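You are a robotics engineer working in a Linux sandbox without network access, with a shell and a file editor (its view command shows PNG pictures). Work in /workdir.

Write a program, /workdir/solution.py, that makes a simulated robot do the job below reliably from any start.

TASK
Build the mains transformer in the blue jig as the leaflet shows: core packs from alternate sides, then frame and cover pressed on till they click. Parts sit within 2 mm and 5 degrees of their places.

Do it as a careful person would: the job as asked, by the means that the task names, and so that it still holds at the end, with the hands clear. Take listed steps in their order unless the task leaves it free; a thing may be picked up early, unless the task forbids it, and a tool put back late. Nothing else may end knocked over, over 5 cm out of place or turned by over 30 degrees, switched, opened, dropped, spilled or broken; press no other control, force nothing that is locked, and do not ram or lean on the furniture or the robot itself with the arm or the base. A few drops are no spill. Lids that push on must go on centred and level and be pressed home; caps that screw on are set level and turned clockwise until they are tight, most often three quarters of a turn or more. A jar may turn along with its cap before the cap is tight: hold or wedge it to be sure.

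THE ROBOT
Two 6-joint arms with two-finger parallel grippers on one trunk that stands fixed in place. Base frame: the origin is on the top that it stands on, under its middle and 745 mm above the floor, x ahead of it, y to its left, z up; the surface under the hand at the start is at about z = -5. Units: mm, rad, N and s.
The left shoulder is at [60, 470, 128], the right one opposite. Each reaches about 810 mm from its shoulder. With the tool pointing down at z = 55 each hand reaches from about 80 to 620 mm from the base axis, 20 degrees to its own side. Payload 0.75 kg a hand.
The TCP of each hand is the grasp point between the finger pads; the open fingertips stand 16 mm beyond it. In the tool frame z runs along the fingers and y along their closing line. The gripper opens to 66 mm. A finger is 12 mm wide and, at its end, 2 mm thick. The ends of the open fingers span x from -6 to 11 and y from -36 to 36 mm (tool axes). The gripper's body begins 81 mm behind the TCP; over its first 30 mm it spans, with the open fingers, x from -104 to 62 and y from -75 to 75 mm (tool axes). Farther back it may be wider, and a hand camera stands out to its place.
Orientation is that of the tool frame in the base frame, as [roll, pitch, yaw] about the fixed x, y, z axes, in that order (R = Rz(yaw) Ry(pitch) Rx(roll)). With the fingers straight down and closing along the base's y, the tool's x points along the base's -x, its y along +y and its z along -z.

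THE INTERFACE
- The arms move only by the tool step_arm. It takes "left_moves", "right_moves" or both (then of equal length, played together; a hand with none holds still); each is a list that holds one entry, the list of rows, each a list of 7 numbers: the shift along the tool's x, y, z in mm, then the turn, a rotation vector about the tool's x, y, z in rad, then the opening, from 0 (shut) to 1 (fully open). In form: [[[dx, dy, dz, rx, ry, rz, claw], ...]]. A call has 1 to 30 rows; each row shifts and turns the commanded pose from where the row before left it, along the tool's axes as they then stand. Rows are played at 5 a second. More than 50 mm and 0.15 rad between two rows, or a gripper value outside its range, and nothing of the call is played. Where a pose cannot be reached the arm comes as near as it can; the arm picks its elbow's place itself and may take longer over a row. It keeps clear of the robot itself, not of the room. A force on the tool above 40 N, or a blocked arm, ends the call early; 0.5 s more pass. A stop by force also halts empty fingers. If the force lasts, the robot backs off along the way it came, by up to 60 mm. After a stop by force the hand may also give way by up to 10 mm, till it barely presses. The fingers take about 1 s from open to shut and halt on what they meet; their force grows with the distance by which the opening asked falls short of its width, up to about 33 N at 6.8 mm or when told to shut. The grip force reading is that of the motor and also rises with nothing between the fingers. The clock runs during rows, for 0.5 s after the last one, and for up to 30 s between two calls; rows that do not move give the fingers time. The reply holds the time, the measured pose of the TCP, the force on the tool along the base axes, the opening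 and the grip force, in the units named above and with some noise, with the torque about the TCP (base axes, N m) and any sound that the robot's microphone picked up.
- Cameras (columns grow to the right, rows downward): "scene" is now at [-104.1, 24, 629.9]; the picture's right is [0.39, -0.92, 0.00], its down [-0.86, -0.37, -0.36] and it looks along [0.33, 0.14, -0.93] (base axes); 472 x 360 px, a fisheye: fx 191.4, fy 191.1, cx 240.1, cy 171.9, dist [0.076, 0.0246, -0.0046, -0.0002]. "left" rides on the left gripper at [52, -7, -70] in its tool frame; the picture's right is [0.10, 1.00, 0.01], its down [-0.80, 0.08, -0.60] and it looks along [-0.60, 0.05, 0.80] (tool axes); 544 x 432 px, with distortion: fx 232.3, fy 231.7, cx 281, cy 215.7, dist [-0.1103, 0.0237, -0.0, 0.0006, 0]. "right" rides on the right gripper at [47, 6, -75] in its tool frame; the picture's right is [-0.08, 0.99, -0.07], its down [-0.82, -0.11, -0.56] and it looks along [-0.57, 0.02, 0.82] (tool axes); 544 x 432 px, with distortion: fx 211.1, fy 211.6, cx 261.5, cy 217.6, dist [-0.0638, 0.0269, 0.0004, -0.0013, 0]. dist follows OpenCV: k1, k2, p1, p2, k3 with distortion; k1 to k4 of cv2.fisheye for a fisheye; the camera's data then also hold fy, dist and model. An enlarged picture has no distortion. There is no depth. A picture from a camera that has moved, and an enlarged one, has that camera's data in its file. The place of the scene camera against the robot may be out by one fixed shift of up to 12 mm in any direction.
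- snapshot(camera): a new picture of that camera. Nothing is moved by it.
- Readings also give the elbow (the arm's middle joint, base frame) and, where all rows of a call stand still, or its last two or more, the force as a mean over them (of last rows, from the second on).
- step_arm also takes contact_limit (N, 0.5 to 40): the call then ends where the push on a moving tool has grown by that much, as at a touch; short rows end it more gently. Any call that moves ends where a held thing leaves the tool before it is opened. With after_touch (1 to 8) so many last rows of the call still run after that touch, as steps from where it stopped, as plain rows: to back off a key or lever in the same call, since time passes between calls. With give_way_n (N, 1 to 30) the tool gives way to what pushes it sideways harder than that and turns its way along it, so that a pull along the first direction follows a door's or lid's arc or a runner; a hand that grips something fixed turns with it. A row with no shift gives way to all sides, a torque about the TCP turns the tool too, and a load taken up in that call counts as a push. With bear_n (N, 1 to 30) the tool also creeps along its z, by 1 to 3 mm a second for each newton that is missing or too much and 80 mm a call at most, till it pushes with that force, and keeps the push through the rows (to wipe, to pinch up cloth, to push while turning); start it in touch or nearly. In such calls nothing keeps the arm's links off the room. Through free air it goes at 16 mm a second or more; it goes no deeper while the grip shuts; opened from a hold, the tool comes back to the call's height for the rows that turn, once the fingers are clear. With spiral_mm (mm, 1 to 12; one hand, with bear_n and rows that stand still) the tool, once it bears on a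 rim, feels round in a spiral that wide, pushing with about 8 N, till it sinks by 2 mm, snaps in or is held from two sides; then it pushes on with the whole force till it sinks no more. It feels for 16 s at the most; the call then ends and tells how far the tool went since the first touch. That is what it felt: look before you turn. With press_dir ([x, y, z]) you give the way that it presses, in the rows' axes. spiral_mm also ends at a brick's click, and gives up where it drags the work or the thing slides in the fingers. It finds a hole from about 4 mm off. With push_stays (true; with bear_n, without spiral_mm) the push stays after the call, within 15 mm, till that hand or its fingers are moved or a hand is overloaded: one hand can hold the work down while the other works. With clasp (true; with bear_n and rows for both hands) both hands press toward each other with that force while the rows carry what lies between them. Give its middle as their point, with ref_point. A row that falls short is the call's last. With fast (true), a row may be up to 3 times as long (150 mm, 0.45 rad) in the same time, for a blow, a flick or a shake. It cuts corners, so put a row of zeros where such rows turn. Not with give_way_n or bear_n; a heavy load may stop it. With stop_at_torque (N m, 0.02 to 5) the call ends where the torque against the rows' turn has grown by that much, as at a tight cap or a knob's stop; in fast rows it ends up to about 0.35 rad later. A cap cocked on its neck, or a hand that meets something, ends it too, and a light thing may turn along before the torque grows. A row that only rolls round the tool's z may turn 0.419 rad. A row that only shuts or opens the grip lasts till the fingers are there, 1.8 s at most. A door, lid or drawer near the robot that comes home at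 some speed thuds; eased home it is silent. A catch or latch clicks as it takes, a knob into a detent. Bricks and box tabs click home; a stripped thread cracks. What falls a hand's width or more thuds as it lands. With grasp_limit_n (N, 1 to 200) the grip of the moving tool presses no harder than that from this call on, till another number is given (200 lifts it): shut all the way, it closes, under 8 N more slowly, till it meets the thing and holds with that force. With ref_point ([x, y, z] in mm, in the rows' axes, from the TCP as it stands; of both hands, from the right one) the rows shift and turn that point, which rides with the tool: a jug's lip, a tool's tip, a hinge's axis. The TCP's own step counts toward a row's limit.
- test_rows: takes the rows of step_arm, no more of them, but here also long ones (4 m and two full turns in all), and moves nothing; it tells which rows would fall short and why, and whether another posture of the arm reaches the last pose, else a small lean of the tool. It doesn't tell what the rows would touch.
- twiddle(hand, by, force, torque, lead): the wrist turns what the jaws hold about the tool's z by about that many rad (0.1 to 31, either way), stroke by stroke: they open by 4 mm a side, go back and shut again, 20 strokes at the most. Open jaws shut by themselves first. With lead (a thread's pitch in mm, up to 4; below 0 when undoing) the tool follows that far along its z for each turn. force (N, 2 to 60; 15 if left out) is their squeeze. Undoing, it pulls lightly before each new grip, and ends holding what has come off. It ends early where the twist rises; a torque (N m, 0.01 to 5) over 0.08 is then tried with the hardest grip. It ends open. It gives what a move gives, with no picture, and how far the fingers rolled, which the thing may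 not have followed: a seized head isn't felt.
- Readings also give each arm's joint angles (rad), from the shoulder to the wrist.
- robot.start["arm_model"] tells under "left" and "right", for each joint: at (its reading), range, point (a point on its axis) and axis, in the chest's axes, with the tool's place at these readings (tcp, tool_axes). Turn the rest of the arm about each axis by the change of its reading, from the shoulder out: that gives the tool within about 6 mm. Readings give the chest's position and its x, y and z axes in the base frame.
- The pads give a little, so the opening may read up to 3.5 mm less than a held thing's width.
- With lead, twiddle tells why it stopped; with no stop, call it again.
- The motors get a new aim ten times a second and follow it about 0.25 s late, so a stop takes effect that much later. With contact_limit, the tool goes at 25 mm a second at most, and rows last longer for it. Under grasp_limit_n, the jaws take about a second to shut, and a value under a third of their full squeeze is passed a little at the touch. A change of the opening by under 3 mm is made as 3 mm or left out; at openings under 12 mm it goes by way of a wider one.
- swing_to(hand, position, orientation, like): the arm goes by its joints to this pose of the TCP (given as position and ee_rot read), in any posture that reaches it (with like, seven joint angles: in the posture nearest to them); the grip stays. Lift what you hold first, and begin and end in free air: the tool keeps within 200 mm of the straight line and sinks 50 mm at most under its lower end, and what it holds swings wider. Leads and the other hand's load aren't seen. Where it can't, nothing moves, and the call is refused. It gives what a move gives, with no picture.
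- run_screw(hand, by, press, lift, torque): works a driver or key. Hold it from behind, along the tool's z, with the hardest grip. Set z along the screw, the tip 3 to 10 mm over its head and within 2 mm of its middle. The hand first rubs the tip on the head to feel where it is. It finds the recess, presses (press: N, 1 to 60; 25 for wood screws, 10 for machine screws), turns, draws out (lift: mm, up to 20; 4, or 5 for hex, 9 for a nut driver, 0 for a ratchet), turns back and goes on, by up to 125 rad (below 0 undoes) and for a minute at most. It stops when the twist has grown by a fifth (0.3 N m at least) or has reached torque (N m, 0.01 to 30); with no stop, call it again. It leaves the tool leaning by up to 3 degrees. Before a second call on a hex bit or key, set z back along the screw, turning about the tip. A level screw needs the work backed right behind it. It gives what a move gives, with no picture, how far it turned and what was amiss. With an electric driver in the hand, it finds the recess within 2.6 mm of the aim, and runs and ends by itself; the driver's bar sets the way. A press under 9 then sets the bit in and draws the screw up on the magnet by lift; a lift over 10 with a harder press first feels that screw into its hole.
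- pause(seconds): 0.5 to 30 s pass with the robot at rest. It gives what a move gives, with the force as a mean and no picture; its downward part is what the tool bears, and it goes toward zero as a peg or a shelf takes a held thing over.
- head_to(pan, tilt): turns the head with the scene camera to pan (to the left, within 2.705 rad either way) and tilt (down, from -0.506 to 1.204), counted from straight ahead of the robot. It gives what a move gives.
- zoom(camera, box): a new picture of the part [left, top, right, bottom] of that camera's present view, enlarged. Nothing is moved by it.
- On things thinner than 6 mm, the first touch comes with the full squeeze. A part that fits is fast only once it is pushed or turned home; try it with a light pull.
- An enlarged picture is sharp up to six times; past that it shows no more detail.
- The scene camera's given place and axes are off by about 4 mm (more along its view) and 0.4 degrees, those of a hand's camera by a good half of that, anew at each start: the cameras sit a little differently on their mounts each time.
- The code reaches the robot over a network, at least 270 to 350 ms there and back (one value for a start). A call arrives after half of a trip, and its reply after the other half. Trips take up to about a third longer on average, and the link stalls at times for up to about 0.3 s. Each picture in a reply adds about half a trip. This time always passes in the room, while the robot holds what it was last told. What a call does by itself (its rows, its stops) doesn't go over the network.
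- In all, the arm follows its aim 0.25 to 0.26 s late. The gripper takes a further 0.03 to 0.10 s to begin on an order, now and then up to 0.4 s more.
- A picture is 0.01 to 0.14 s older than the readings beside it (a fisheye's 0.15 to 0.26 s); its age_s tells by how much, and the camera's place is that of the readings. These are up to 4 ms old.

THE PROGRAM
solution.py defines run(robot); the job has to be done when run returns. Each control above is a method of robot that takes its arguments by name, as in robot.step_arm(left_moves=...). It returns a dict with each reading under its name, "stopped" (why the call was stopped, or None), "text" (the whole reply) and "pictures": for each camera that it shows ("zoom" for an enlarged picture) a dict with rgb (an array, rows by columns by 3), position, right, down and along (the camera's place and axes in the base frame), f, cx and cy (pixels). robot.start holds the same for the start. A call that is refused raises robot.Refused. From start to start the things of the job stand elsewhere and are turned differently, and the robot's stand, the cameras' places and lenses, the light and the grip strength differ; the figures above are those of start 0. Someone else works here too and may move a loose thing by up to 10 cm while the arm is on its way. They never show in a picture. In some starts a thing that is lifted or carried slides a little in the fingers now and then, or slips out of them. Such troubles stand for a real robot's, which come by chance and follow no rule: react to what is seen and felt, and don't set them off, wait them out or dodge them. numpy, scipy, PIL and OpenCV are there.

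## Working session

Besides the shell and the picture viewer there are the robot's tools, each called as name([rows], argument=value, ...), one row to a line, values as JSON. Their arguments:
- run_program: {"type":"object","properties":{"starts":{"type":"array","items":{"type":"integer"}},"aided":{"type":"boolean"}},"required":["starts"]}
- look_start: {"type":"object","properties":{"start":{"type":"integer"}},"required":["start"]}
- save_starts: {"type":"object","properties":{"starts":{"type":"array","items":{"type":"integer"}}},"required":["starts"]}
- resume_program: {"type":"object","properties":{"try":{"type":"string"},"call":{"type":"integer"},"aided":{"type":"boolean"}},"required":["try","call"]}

Start 0 reads:
time: 0.0
left_position: [301.5, 428.4, 317.8]
left_ee_rot: [3.138, -0.016, 3.14]
left_force: [0.2, -0.2, 0.4]
left_wrist_torque: [-0.03, -0.05, 0.04]
left_opening: 65.9
left_grip_force: 0.1
left_joint angles: [0.171, -0.325, 0.0, 1.604, -0.002, 1.88, 0.169]
left_elbow: [22.1, 477.0, 431.1]
right_position: [286.2, 4.2, 210.3]
right_ee_rot: [-3.119, -0.01, -3.131]
right_force: [-0.3, 0.6, 0.7]
right_wrist_torque: [-0.03, 0.03, -0.02]
right_opening: 65.9
right_grip_force: 0.1
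right_joint angles: [1.126, 0.756, 0.0, 0.461, 0.002, 1.951, 1.115]
right_elbow: [167.1, -244.9, 305.8]
chest position: [-0.1, 0.1, 128.0]
chest axes: [[1.0, -0.0005, 0.0], [0.0005, 1.0, 0.0], [0.0, 0.0, 1.0]]
head pan, tilt: [0.405, 1.201]
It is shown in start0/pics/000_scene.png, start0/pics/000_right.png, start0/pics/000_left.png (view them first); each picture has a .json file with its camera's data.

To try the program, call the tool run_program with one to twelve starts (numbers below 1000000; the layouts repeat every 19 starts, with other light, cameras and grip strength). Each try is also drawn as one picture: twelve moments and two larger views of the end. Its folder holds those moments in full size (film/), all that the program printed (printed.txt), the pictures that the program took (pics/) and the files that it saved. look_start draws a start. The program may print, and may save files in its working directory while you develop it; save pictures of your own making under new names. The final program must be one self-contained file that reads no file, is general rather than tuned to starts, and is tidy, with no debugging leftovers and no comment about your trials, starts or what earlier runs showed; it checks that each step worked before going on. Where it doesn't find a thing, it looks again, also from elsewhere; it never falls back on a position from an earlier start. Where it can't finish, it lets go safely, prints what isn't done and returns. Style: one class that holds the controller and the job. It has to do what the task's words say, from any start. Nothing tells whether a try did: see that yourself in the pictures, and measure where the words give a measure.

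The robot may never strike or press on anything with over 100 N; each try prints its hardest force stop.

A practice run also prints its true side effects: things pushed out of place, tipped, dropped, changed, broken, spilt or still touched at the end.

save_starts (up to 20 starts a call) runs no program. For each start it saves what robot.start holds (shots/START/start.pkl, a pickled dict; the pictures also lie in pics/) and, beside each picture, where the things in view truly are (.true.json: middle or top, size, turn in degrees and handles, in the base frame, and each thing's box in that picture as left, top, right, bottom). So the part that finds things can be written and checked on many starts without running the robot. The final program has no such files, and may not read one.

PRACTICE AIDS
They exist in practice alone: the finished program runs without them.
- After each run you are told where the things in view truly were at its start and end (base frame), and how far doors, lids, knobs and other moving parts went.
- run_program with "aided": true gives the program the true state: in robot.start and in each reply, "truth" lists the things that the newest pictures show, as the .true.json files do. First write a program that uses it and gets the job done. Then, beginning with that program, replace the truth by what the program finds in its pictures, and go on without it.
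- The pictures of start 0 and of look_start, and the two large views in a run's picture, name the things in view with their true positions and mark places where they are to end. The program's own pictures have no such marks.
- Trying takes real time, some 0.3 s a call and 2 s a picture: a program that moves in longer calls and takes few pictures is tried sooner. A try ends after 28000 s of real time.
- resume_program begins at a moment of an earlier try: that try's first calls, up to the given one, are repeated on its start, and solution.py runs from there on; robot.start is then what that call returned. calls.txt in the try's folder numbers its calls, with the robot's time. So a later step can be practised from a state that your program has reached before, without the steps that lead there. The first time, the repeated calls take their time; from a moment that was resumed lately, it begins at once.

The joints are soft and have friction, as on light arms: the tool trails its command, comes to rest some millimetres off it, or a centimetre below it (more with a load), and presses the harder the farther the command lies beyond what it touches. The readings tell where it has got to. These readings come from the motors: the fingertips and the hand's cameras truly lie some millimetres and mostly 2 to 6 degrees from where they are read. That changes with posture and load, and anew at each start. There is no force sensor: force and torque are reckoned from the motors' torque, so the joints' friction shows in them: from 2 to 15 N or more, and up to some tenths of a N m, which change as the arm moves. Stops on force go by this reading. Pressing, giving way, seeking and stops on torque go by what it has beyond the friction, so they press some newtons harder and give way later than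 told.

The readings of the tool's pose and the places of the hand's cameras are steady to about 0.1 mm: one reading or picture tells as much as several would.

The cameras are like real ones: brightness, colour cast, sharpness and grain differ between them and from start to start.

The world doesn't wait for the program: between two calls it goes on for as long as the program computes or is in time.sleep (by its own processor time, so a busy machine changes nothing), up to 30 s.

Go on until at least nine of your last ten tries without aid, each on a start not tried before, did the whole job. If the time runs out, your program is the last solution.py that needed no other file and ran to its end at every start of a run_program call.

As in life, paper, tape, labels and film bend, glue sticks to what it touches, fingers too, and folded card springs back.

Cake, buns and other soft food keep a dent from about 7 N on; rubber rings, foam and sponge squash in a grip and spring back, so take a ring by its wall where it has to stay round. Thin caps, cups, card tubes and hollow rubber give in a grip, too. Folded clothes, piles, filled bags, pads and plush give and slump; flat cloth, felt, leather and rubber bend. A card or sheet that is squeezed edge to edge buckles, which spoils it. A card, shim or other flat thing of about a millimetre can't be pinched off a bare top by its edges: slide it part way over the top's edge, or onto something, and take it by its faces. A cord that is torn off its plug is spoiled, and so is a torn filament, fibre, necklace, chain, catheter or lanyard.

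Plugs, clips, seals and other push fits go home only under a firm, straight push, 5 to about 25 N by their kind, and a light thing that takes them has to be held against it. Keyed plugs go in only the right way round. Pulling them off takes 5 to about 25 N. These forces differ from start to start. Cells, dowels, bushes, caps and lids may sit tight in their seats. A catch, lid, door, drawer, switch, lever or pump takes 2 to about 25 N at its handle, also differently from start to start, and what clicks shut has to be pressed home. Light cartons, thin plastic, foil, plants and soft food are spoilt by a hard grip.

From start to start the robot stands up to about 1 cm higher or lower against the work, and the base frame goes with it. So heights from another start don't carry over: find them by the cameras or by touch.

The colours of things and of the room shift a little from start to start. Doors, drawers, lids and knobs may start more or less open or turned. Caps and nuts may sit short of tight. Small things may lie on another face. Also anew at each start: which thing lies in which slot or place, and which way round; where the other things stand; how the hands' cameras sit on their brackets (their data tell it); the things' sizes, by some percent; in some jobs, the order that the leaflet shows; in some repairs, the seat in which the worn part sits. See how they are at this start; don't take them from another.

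```bash
cd /workdir && ls -laR . | head -50 && cat start0/pics/*.json && nproc && free -g && python3 -V
```

```text
.:
total 16
drwxr-xr-x  4 agent agent 4096 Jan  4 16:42 .
drwxr-xr-x 22 root  root  4096 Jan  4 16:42 ..
drwxr-xr-x  2 agent agent 4096 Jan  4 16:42 pics
drwxr-xr-x  3 agent agent 4096 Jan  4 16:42 start0

./pics:
total 8
drwxr-xr-x 2 agent agent 4096 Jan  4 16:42 .
drwxr-xr-x 4 agent agent 4096 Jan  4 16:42 ..

./start0:
total 12
drwxr-xr-x 3 agent agent 4096 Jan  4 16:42 .
drwxr-xr-x 4 agent agent 4096 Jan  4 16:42 ..
drwxr-xr-x 2 agent agent 4096 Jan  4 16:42 pics

./start0/pics:
total 824
drwxr-xr-x 2 agent agent   4096 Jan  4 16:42 .
drwxr-xr-x 3 agent agent   4096 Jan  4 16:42 ..
-rw-r--r-- 1 agent agent    272 Jan  1  1970 000_left.json
-rw-r--r-- 1 agent agent 311727 Jan  1  1970 000_left.png
-rw-r--r-- 1 agent agent    273 Jan  1  1970 000_right.json
-rw-r--r-- 1 agent agent 246613 Jan  1  1970 000_right.png
-rw-r--r-- 1 agent agent    270 Jan  1  1970 000_scene.json
-rw-r--r-- 1 agent agent 257389 Jan  1  1970 000_scene.png
{"position": [250.9, 422.2, 389.0], "right": [-0.0933, 0.9956, -0.0079], "down": [0.8045, 0.0801, 0.5885], "along": [0.5866, 0.0485, -0.8085], "f": 232.3, "cx": 281.0, "cy": 215.7, "fy": 231.7, "dist": [-0.1103, 0.0237, -0.0, 0.0006, 0], "model": "radial", "age_s": 0.126}{"position": [239.2, 10.1, 285.7], "right": [0.0679, 0.9963, 0.0529], "down": [0.8255, -0.0859, 0.5578], "along": [0.5603, 0.0057, -0.8282], "f": 211.1, "cx": 261.5, "cy": 217.6, "fy": 211.6, "dist": [-0.0638, 0.0269, 0.0004, -0.0013, 0], "model": "radial", "age_s": 0.113}{"position": [-104.1, 24.0, 629.9], "right": [0.3935, -0.9193, 0.0], "down": [-0.8568, -0.3668, -0.3624], "along": [0.3331, 0.1426, -0.932], "f": 191.4, "cx": 240.1, "cy": 171.9, "fy": 191.1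, "dist": [0.076, 0.0246, -0.0046, -0.0002], "model": "fisheye", "age_s": 0.216}2
               total        used        free      shared  buff/cache   available
Mem:               3           0           3           0           0           3
Swap:              0           0           0
Python 3.13.15
```

View /workdir/start0/pics/000_scene.png

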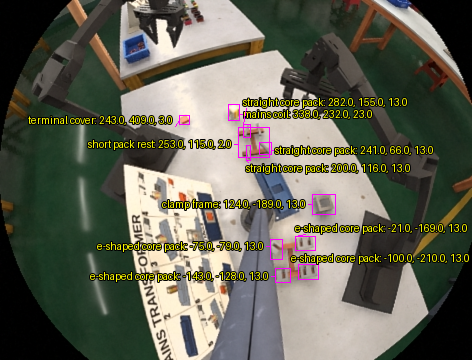

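View /workdir/start0/pics/000_right.png

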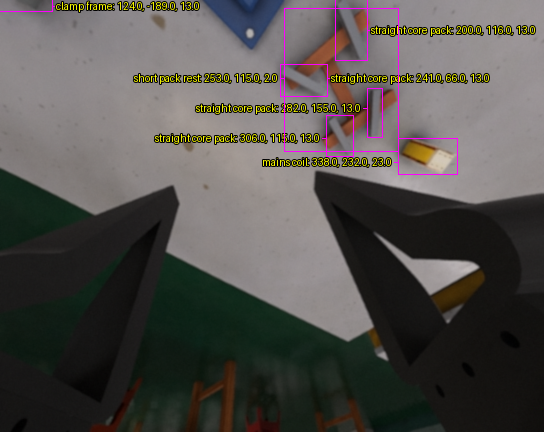

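View /workdir/start0/pics/000_left.png

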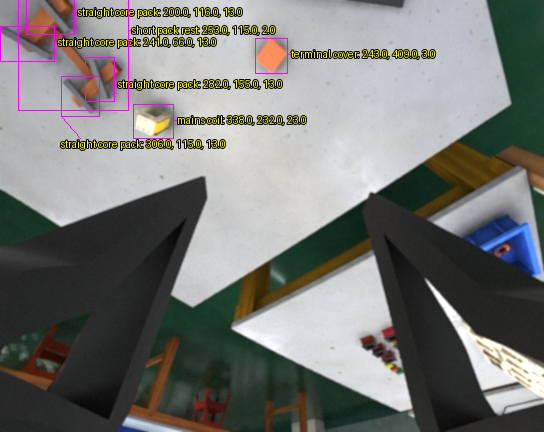

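look_start(start=0)

```text
time: 0.0
left_position: [301.5, 428.4, 317.8]
left_ee_rot: [3.138, -0.016, 3.14]
left_force: [0.2, -0.2, 0.4]
left_wrist_torque: [-0.03, -0.05, 0.04]
left_opening: 65.9
left_grip_force: 0.1
left_joint angles: [0.171, -0.325, 0.0, 1.604, -0.002, 1.88, 0.169]
left_elbow: [22.1, 477.0, 431.1]
right_position: [286.2, 4.2, 210.3]
right_ee_rot: [-3.119, -0.01, -3.131]
right_force: [-0.3, 0.6, 0.7]
right_wrist_torque: [-0.03, 0.03, -0.02]
right_opening: 65.9
right_grip_force: 0.1
right_joint angles: [1.126, 0.756, 0.0, 0.461, 0.002, 1.951, 1.115]
right_elbow: [167.1, -244.9, 305.8]
chest position: [-0.1, 0.1, 128.0]
chest axes: [[1.0, -0.0005, 0.0], [0.0005, 1.0, 0.0], [0.0, 0.0, 1.0]]
head pan, tilt: [0.405, 1.201]
pictures: runs/001_start0/pics/000_scene.png, runs/001_start0/pics/000_right.png, runs/001_start0/pics/000_left.png
```

save_starts(starts=[0,1,2,3,4,5,6,7,8,9,10,11,12,13,14,15,16,17,18])

```text
shots/0: start.pkl, pics/000_scene.true.json, pics/000_right.true.json, pics/000_left.true.json
shots/1: start.pkl, pics/000_scene.true.json, pics/000_right.true.json, pics/000_left.true.json
shots/2: start.pkl, pics/000_scene.true.json, pics/000_right.true.json, pics/000_left.true.json
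shots/3: start.pkl, pics/000_scene.true.json, pics/000_right.true.json, pics/000_left.true.json
shots/4: start.pkl, pics/000_scene.true.json, pics/000_right.true.json, pics/000_left.true.json
shots/5: start.pkl, pics/000_scene.true.json, pics/000_right.true.json, pics/000_left.true.json
shots/6: start.pkl, pics/000_scene.true.json, pics/000_right.true.json, pics/000_left.true.json
shots/7: start.pkl, pics/000_scene.true.json, pics/000_right.true.json, pics/000_left.true.json
shots/8: start.pkl, pics/000_scene.true.json, pics/000_right.true.json, pics/000_left.true.json
shots/9: start.pkl, pics/000_scene.true.json, pics/000_right.true.json, pics/000_left.true.json
shots/10: start.pkl, pics/000_scene.true.json, pics/000_right.true.json, pics/000_left.true.json
shots/11: start.pkl, pics/000_scene.true.json, pics/000_right.true.json, pics/000_left.true.json
shots/12: start.pkl, pics/000_scene.true.json, pics/000_right.true.json, pics/000_left.true.json
shots/13: start.pkl, pics/000_scene.true.json, pics/000_right.true.json, pics/000_left.true.json
shots/14: start.pkl, pics/000_scene.true.json, pics/000_right.true.json, pics/000_left.true.json
shots/15: start.pkl, pics/000_scene.true.json, pics/000_right.true.json, pics/000_left.true.json
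shots/16: start.pkl, pics/000_scene.true.json, pics/000_right.true.json, pics/000_left.true.json
shots/17: start.pkl, pics/000_scene.true.json, pics/000_right.true.json, pics/000_left.true.json
shots/18: start.pkl, pics/000_scene.true.json, pics/000_right.true.json, pics/000_left.true.json
```

```bash
cd /workdir && cat shots/0/pics/000_scene.true.json; echo; python3 -c "
import pickle
d=pickle.load(open('shots/0/start.pkl','rb'))
for k,v in d.items():
    if k=='pictures':
        for c,p in v.items(): print(c,{a:(b if a!='rgb' else b.shape) for a,b in p.items()})
    else: print(k,repr(v))
"; pip list 2>/dev/null
```

```text
{"time_s": 0.0, "things": [{"name": "mains coil", "centre": [338.0, 232.0, 23.0], "size": [26.0, 35.0, 56.0], "yaw": 157.0, "tilt": 0, "foot_top_z": [-5.0, 51.0], "box": [228, 104, 239, 120]}, {"name": "e-shaped core pack", "centre": [-100.0, -210.0, 13.0], "size": [36.0, 54.0, 8.0], "yaw": 28.0, "tilt": 0, "foot_top_z": [9.0, 17.0], "box": [298, 264, 318, 279]}, {"name": "straight core pack", "centre": [241.0, 66.0, 13.0], "size": [9.0, 54.0, 8.0], "yaw": 152.0, "tilt": 0, "foot_top_z": [9.0, 17.0], "box": [259, 142, 271, 154]}, {"name": "e-shaped core pack", "centre": [-21.0, -169.0, 13.0], "size": [36.0, 54.0, 8.0], "yaw": 28.0, "tilt": 0, "foot_top_z": [9.0, 17.0], "box": [295, 236, 315, 250]}, {"name": "straight core pack", "centre": [306.0, 115.0, 13.0], "size": [9.0, 54.0, 8.0], "yaw": 123.0, "tilt": 0, "foot_top_z": [9.0, 17.0]}, {"name": "e-shaped core pack", "centre": [-143.0, -128.0, 13.0], "size": [36.0, 54.0, 8.0], "yaw": 28.0, "tilt": 0, "foot_top_z": [9.0, 17.0], "box": [275, 268, 290, 282]}, {"name": "straight core pack", "centre": [200.0, 116.0, 13.0], "size": [9.0, 54.0, 8.0], "yaw": 123.0, "tilt": 0, "foot_top_z": [9.0, 17.0],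 "box": [246, 145, 250, 160]}, {"name": "e-shaped core pack", "centre": [-75.0, -79.0, 13.0], "size": [36.0, 54.0, 8.0], "yaw": -104.0, "tilt": 0, "foot_top_z": [9.0, 17.0], "box": [270, 239, 282, 259]}, {"name": "straight core pack", "centre": [282.0, 155.0, 13.0], "size": [9.0, 54.0, 8.0], "yaw": -83.0, "tilt": 0, "foot_top_z": [9.0, 17.0], "box": [243, 124, 250, 137]}, {"name": "clamp frame", "centre": [124.0, -189.0, 13.0], "size": [52.0, 54.0, 35.0], "yaw": 32.0, "tilt": 0, "foot_top_z": [-5.0, 30.0], "box": [312, 194, 335, 214]}, {"name": "terminal cover", "centre": [243.0, 409.0, 3.0], "size": [29.0, 33.0, 15.0], "yaw": 55.0, "tilt": 0, "foot_top_z": [-5.0, 10.0], "box": [179, 115, 189, 124]}, {"name": "short pack rest", "centre": [253.0, 115.0, 2.0], "size": [104.0, 98.0, 14.0], "yaw": 33.0, "tilt": 0, "foot_top_z": [-5.0, 9.0], "box": [238, 127, 269, 157]}]}
stopped None
text 'time: 0.0\nleft_position: [301.5, 428.4, 317.8]\nleft_ee_rot: [3.138, -0.016, 3.14]\nleft_force: [0.2, -0.2, 0.4]\nleft_wrist_torque: [-0.03, -0.05, 0.04]\nleft_opening: 65.9\nleft_grip_force: 0.1\nleft_joint angles: [0.171, -0.325, 0.0, 1.604, -0.002, 1.88, 0.169]\nleft_elbow: [22.1, 477.0, 431.1]\nright_position: [286.2, 4.2, 210.3]\nright_ee_rot: [-3.119, -0.01, -3.131]\nright_force: [-0.3, 0.6, 0.7]\nright_wrist_torque: [-0.03, 0.03, -0.02]\nright_opening: 65.9\nright_grip_force: 0.1\nright_joint angles: [1.126, 0.756, 0.0, 0.461, 0.002, 1.951, 1.115]\nright_elbow: [167.1, -244.9, 305.8]\nchest position: [-0.1, 0.1, 128.0]\nchest axes: [[1.0, -0.0005, 0.0], [0.0005, 1.0, 0.0], [0.0, 0.0, 1.0]]\nhead pan, tilt: [0.405, 1.201]'
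time 0.0
left_position [301.5, 428.4, 317.8]
left_ee_rot [3.138, -0.016, 3.14]
left_force [0.2, -0.2, 0.4]
left_wrist_torque [-0.03, -0.05, 0.04]
left_opening 65.9
left_grip_force 0.1
left_joint angles [0.171, -0.325, 0.0, 1.604, -0.002, 1.88, 0.169]
left_elbow [22.1, 477.0, 431.1]
right_position [286.2, 4.2, 210.3]
right_ee_rot [-3.119, -0.01, -3.131]
right_force [-0.3, 0.6, 0.7]
right_wrist_torque [-0.03, 0.03, -0.02]
right_opening 65.9
right_grip_force 0.1
right_joint angles [1.126, 0.756, 0.0, 0.461, 0.002, 1.951, 1.115]
right_elbow [167.1, -244.9, 305.8]
chest position [-0.1, 0.1, 128.0]
chest axes [[1.0, -0.0005, 0.0], [0.0005, 1.0, 0.0], [0.0, 0.0, 1.0]]
head pan, tilt [0.405, 1.201]
scene {'position': array([-104.1,   24. ,  629.9]), 'right': array([ 0.3935, -0.9193,  0.    ]), 'down': array([-0.8568, -0.3668, -0.3624]), 'along': array([ 0.3331,  0.1426, -0.932 ]), 'f': 191.4, 'cx': 240.1, 'cy': 171.9, 'fy': 191.1, 'dist': array([ 0.076 ,  0.0246, -0.0046, -0.0002]), 'model': 'fisheye', 'age_s': 0.216, 'rgb': (360, 472, 3)}
right {'position': array([239.2,  10.1, 285.7]), 'right': array([0.0679, 0.9963, 0.0529]), 'down': array([ 0.8255, -0.0859,  0.5578]), 'along': array([ 0.5603,  0.0057, -0.8282]), 'f': 211.1, 'cx': 261.5, 'cy': 217.6, 'fy': 211.6, 'dist': array([-0.0638,  0.0269,  0.0004, -0.0013,  0.    ]), 'model': 'radial', 'age_s': 0.113, 'rgb': (432, 544, 3)}
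left {'position': array([250.9, 422.2, 389. ]), 'right': array([-0.0933,  0.9956, -0.0079]), 'down': array([0.8045, 0.0801, 0.5885]), 'along': array([ 0.5866,  0.0485, -0.8085]), 'f': 232.3, 'cx': 281.0, 'cy': 215.7, 'fy': 231.7, 'dist': array([-0.1103,  0.0237, -0.    ,  0.0006,  0.    ]), 'model': 'radial', 'age_s': 0.126, 'rgb': (432, 544, 3)}
arm_model {'left': {'at': [0.17157, -0.32376, 0.0, 1.60343, -0.0014, 1.87972, 0.17], 'range': [[-3.05433, 3.05433], [-1.81514, 1.22173], [0.0, 0.0], [0.03491, 3.10669], [-3.05433, 3.05433], [-1.8326, 2.19911], [-3.05433, 3.05433]], 'point': [[60.0, 470.0, -48.0], [60.0, 470.0, 0.0], [60.0, 470.0, 0.0], [21.6, 476.7, 303.4], [210.3, 443.9, 360.8], [304.7, 427.6, 389.5], [302.9, 428.0, 284.8]], 'axis': [[0.0, 0.0, -1.0], [0.1708, 0.9853, 0.0], [0.0, 0.0, 0.0], [0.1708, 0.9853, 0.0], [-0.9438, 0.1636, -0.2871], [0.1704, 0.9854, 0.0013], [0.0172, -0.0043, 0.9998]], 'slides': [False, False, False, False, False, False, False], 'tcp': [301.4, 428.4, 189.8], 'tool_axes': [[-0.9999, 0.0004, 0.0164], [0.0005, 1.0, 0.0043], [-0.0164, 0.0043, -0.9999]]}, 'right': {'at': [1.12539, 0.75555, 0.0, 0.46024, 0.00105, 1.95075, 1.11474], 'range': [[-3.05433, 3.05433], [-1.81514, 1.22173], [0.0, 0.0], [0.03491, 3.10669], [-3.05433, 3.05433], [-1.8326, 2.19911], [-3.05433, 3.05433]], 'point': [[60.0, -470.0, -48.0], [60.0, -470.0, 0.0], [60.0, -470.0, 0.0], [167.3, -245.3, 177.6], [248.1, -76.0, 247.1], [288.5, 8.6, 281.9], [287.2, 6.3, 177.2]], 'axis': [[0.0, 0.0, 1.0], [-0.9025, 0.4308, 0.0], [0.0, 0.0, 0.0], [-0.9025, 0.4308, 0.0], [0.4039, 0.8461, 0.3477], [-0.9026, 0.4304, 0.001], [-0.0116, -0.022, -0.9997]], 'slides': [False, False, False, False, False, False, False], 'tcp': [286.2, 4.2, 82.2], 'tool_axes': [[-0.9999, -0.0103, 0.0111], [-0.0105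, 0.9997, -0.0219], [-0.0109, -0.022, -0.9997]]}}
```

```bash
cd /workdir && python3 -c "
from PIL import Image
W=Image.new('RGB',(472*4,360*3))
for i in range(12):
    W.paste(Image.open(f'shots/{i}/pics/000_scene.png'),(472*(i%4),360*(i//4)))
W.save('pics/m.png')
"
```

```text
(no output)
```

View /workdir/pics/m.png

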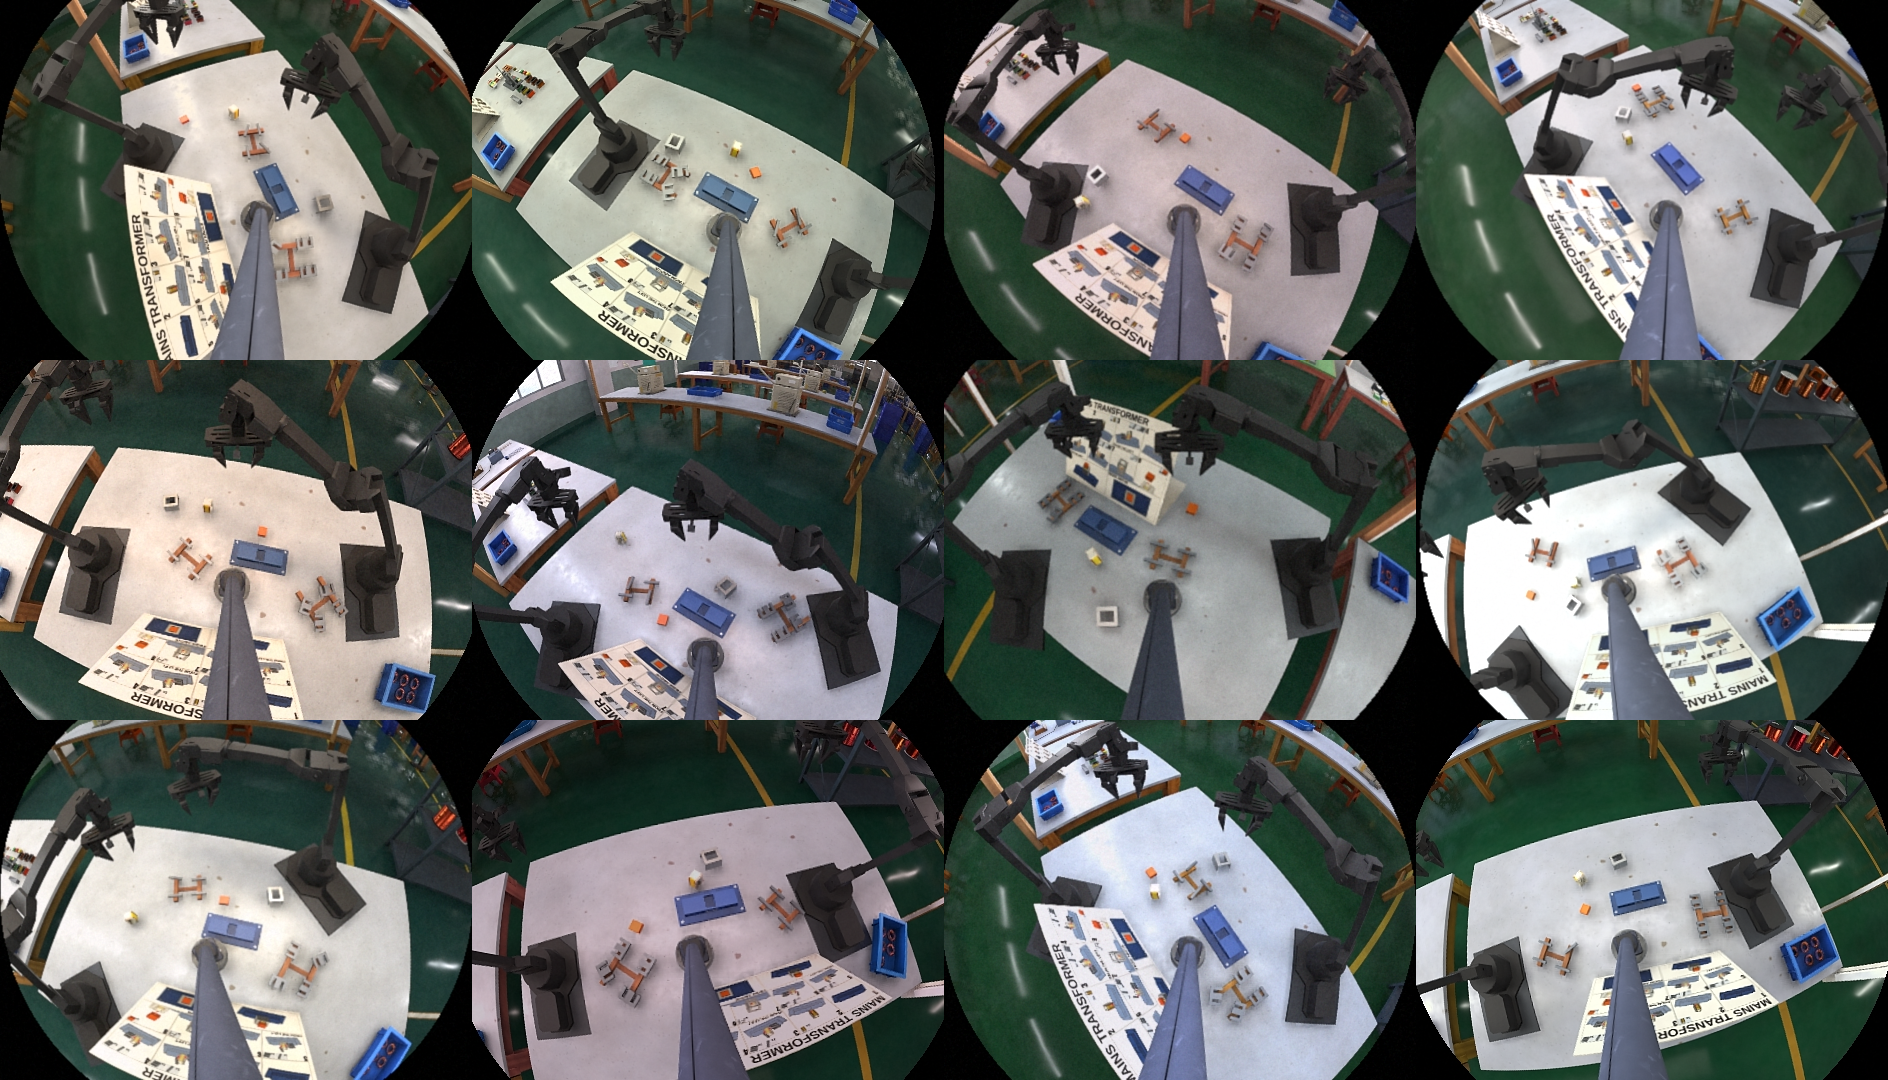

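```bash
cd /workdir && python3 -c "
from PIL import Image
W=Image.new('RGB',(472*4,360*2))
for i in range(12,19):
    W.paste(Image.open(f'shots/{i}/pics/000_scene.png'),(472*(i%4),360*((i-12)//4)))
W.save('pics/m.png')
"
cat > solution.py <<'E'
import numpy as np
def run(robot):
    for b in ([110,30,250,170],[120,35,190,105],[170,45,240,115],[115,80,185,150],[165,95,235,165],[125,135,195,205],[90,110,150,170],[195,170,255,220],[135,185,165,215],[145,240,180,275],[235,135,262,162]):
        r=robot.zoom(camera='scene',box=b)
        print(r['text'], {k:(v if k!='rgb' else v.shape) for k,v in r['pictures']['zoom'].items()})
    print([a for a in dir(robot) if not a.startswith('_')])
E
```

```text
(no output)
```

View /workdir/pics/m.png

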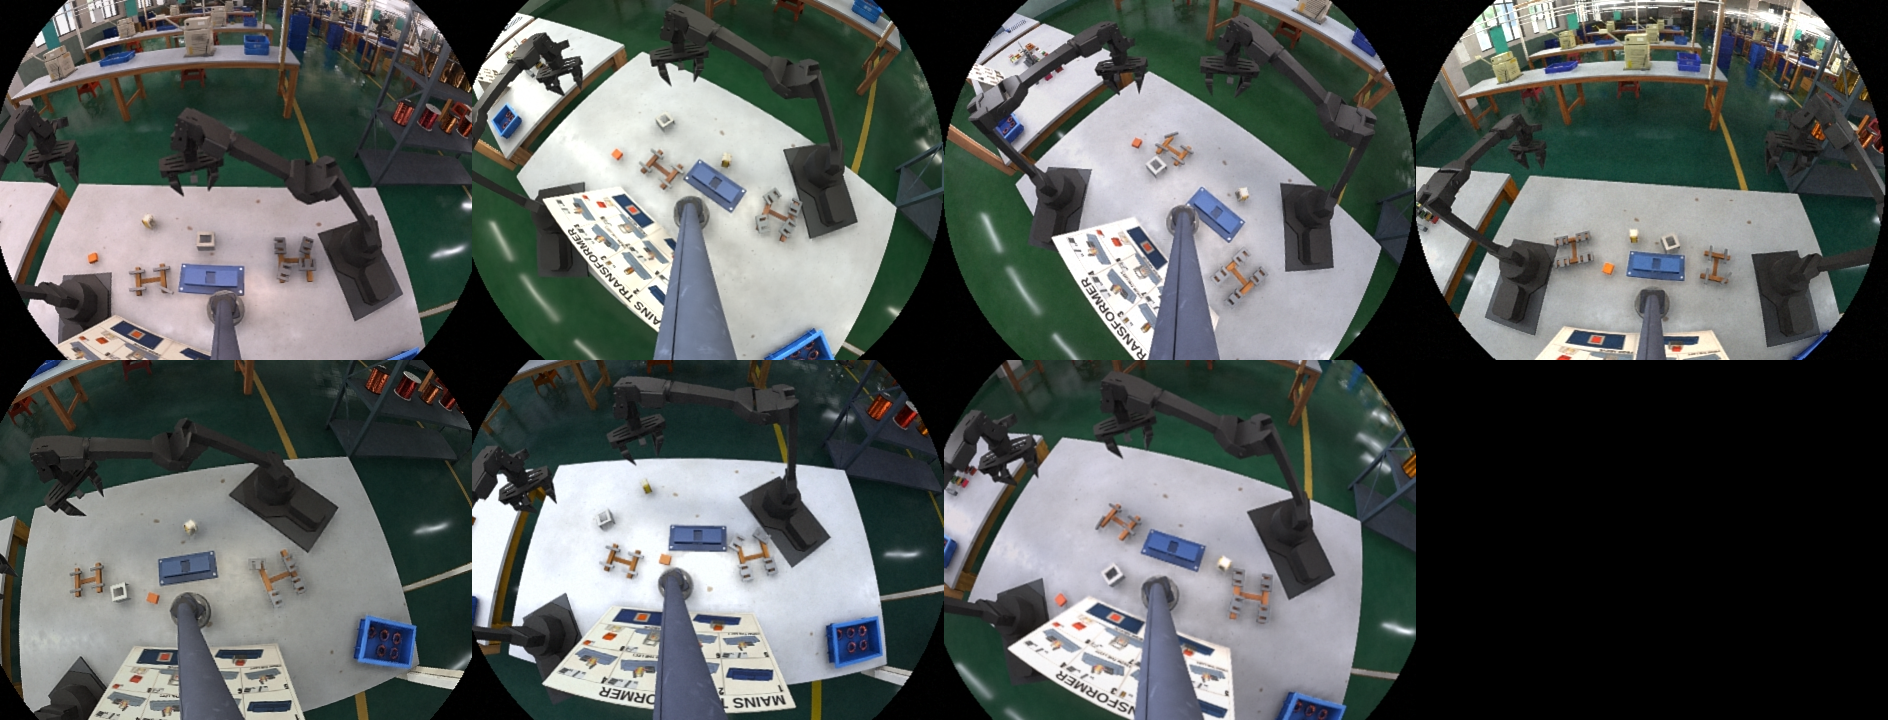

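run_program(starts=[6], aided=true)

```text
start 6: the program ran to its end; ended at 5 s after 11 calls; force stops 0; side effects: none; picture: runs/003_start6/film.png
truly, at the start (base frame, mm): mains coil middle [128.0, 197.0, 29.0], turned -57.0 degrees; e-shaped core pack middle [354.0, 418.0, 16.0], turned -136.0 degrees; straight core pack middle [109.0, 21.0, 17.0], turned -20.0 degrees; e-shaped core pack middle [290.0, 365.0, 16.0], turned 57.0 degrees; straight core pack middle [80.0, -59.0, 17.0], turned -20.0 degrees; e-shaped core pack middle [417.0, 353.0, 16.0], turned -136.0 degrees; straight core pack middle [163.0, 2.0, 17.0], turned -20.0 degrees; e-shaped core pack middle [355.0, 293.0, 16.0], turned -136.0 degrees; straight core pack middle [133.0, -78.0, 17.0], turned -20.0 degrees; clamp frame middle [-48.0, 150.0, 18.0], turned 2.0 degrees; terminal cover middle [289.0, -110.0, 7.0], turned -115.0 degrees; leaflet middle [442.0, 133.0, 136.0], turned -126.0 degrees; long pack rest middle [356.0, 357.0, 6.0], turned -136.0 degrees; short pack rest middle [121.0, -28.0, 6.0], turned -110.0 degrees
truly, at the end (base frame, mm): mains coil middle [128.0, 197.0, 29.0], turned -57.0 degrees; e-shaped core pack middle [354.0, 418.0, 16.0], turned -136.0 degrees; straight core pack middle [109.0, 21.0, 17.0], turned -20.0 degrees; e-shaped core pack middle [290.0, 365.0, 16.0], turned 57.0 degrees; straight core pack middle [80.0, -59.0, 17.0], turned -20.0 degrees; e-shaped core pack middle [417.0, 353.0, 16.0], turned -136.0 degrees; straight core pack middle [163.0, 2.0, 17.0], turned -20.0 degrees; e-shaped core pack middle [355.0, 293.0, 16.0], turned -136.0 degrees; straight core pack middle [133.0, -78.0, 17.0], turned -20.0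 degrees; clamp frame middle [-48.0, 150.0, 18.0], turned 2.0 degrees; terminal cover middle [289.0, -110.0, 7.0], turned -115.0 degrees; leaflet middle [442.0, 133.0, 136.0], turned -126.0 degrees; long pack rest middle [356.0, 357.0, 6.0], turned -136.0 degrees; short pack rest middle [121.0, -28.0, 6.0], turned -110.0 degrees
]), 'f': 1195.8, 'cx': 348.9, 'cy': 814.9, 'age_s': 0.226, 'rgb': (472, 472, 3)}
5.51 times; it has an f, cx and cy of its own {'position': array([-94.7,  -3. , 633.3]), 'right': array([-0.0463, -0.9989,  0.    ]), 'down': array([-0.9097,  0.0422, -0.4132]), 'along': array([ 0.4127, -0.0191, -0.9107]), 'f': 1219.4, 'cx': 685.2, 'cy': 618.0, 'age_s': 0.221, 'rgb': (472, 472, 3)}
6.25 times; it has an f, cx and cy of its own {'position': array([-94.7,  -3. , 633.3]), 'right': array([-0.0463, -0.9989,  0.    ]), 'down': array([-0.9097,  0.0422, -0.4132]), 'along': array([ 0.4127, -0.0191, -0.9107]), 'f': 1383.7, 'cx': 391.6, 'cy': 546.0, 'age_s': 0.213, 'rgb': (472, 472, 3)}
6.10 times; it has an f, cx and cy of its own {'position': array([-94.7,  -3. , 633.3]), 'right': array([-0.0463, -0.9989,  0.    ]), 'down': array([-0.9097,  0.0422, -0.4132]), 'along': array([ 0.4127, -0.0191, -0.9107]), 'f': 1351.0, 'cx': 644.5, 'cy': 282.0, 'age_s': 0.238, 'rgb': (472, 472, 3)}
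6.00 times; it has an f, cx and cy of its own {'position': array([-94.7,  -3. , 633.3]), 'right': array([-0.0463, -0.9989,  0.    ]), 'down': array([-0.9097,  0.0422, -0.4132]), 'along': array([ 0.4127, -0.0191, -0.9107]), 'f': 1328.6, 'cx': 925.8, 'cy': 490.2, 'age_s': 0.226, 'rgb': (472, 472, 3)}
7.73 times; it has an f, cx and cy of its own {'position': array([-94.7,  -3. , 633.3]), 'right': array([-0.0463, -0.9989,  0.    ]), 'down': array([-0.9097,  0.0422, -0.4132]), 'along': array([ 0.4127, -0.0191, -0.9107]), 'f': 1711.8, 'cx': 221.7, 'cy': 92.6, 'age_s': 0.218, 'rgb': (472, 472, 3)}
7.95 times; it has an f, cx and cy of its own {'position': array([-94.7,  -3. , 633.3]), 'right': array([-0.0463, -0.9989,  0.    ]), 'down': array([-0.9097,  0.0422, -0.4132]), 'along': array([ 0.4127, -0.0191, -0.9107]), 'f': 1760.8, 'cx': 844.2, 'cy': 41.8, 'age_s': 0.209, 'rgb': (472, 472, 3)}
7.95 times; it has an f, cx and cy of its own {'position': array([-94.7,  -3. , 633.3]), 'right': array([-0.0463, -0.9989,  0.    ]), 'down': array([-0.9097,  0.0422, -0.4132]), 'along': array([ 0.4127, -0.0191, -0.9107]), 'f': 1760.8, 'cx': 758.7, 'cy': -457.1, 'age_s': 0.234, 'rgb': (472, 472, 3)}
7.95 times; it has an f, cx and cy of its own {'position': array([-94.7,  -3. , 633.3]), 'right': array([-0.0463, -0.9989,  0.    ]), 'down': array([-0.9097,  0.0422, -0.4132]), 'along': array([ 0.4127, -0.0191, -0.9107]), 'f': 1760.8, 'cx': 30.9, 'cy': 465.6, 'age_s': 0.219, 'rgb': (472, 472, 3)}
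['Refused', 'start']
```

```bash
cd /workdir && ls runs/003_start6 runs/003_start6/pics runs/003_start6/film; cat > mont.py <<'E'
import sys
from PIL import Image
def mont(files,out='pics/m.png',cols=3,w=None):
    ims=[Image.open(f).convert('RGB') for f in files]
    if w: ims=[i.resize((w,int(i.height*w/i.width)),Image.LANCZOS) for i in ims]
    W=max(i.width for i in ims);H=max(i.height for i in ims)
    rows=(len(ims)+cols-1)//cols
    M=Image.new('RGB',(W*min(cols,len(ims)),H*rows))
    for k,i in enumerate(ims): M.paste(i,(W*(k%cols),H*(k//cols)))
    M.save(out)
if __name__=='__main__':
    cols=int(sys.argv[1]); w=int(sys.argv[2])
    mont(sys.argv[3:],cols=cols,w=w or None)
E
python3 mont.py 4 0 runs/003_start6/pics/*zoom*.png
```

```text
runs/003_start6:
calls.txt
film
film.png
pics
printed.txt
solution.py

runs/003_start6/film:
00_0s.png
01_0s.png
02_0s.png
03_0s.png
04_0s.png
05_0s.png
06_5s.png
07_5s.png
08_5s.png
09_5s.png
10_5s.png
11_5s.png

runs/003_start6/pics:
000_left.json
000_left.png
000_right.json
000_right.png
000_scene.json
000_scene.png
001_zoom.json
001_zoom.png
002_zoom.json
002_zoom.png
003_zoom.json
003_zoom.png
004_zoom.json
004_zoom.png
005_zoom.json
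005_zoom.png
006_zoom.json
006_zoom.png
007_zoom.json
007_zoom.png
008_zoom.json
008_zoom.png
009_zoom.json
009_zoom.png
010_zoom.json
010_zoom.png
011_zoom.json
011_zoom.png
```

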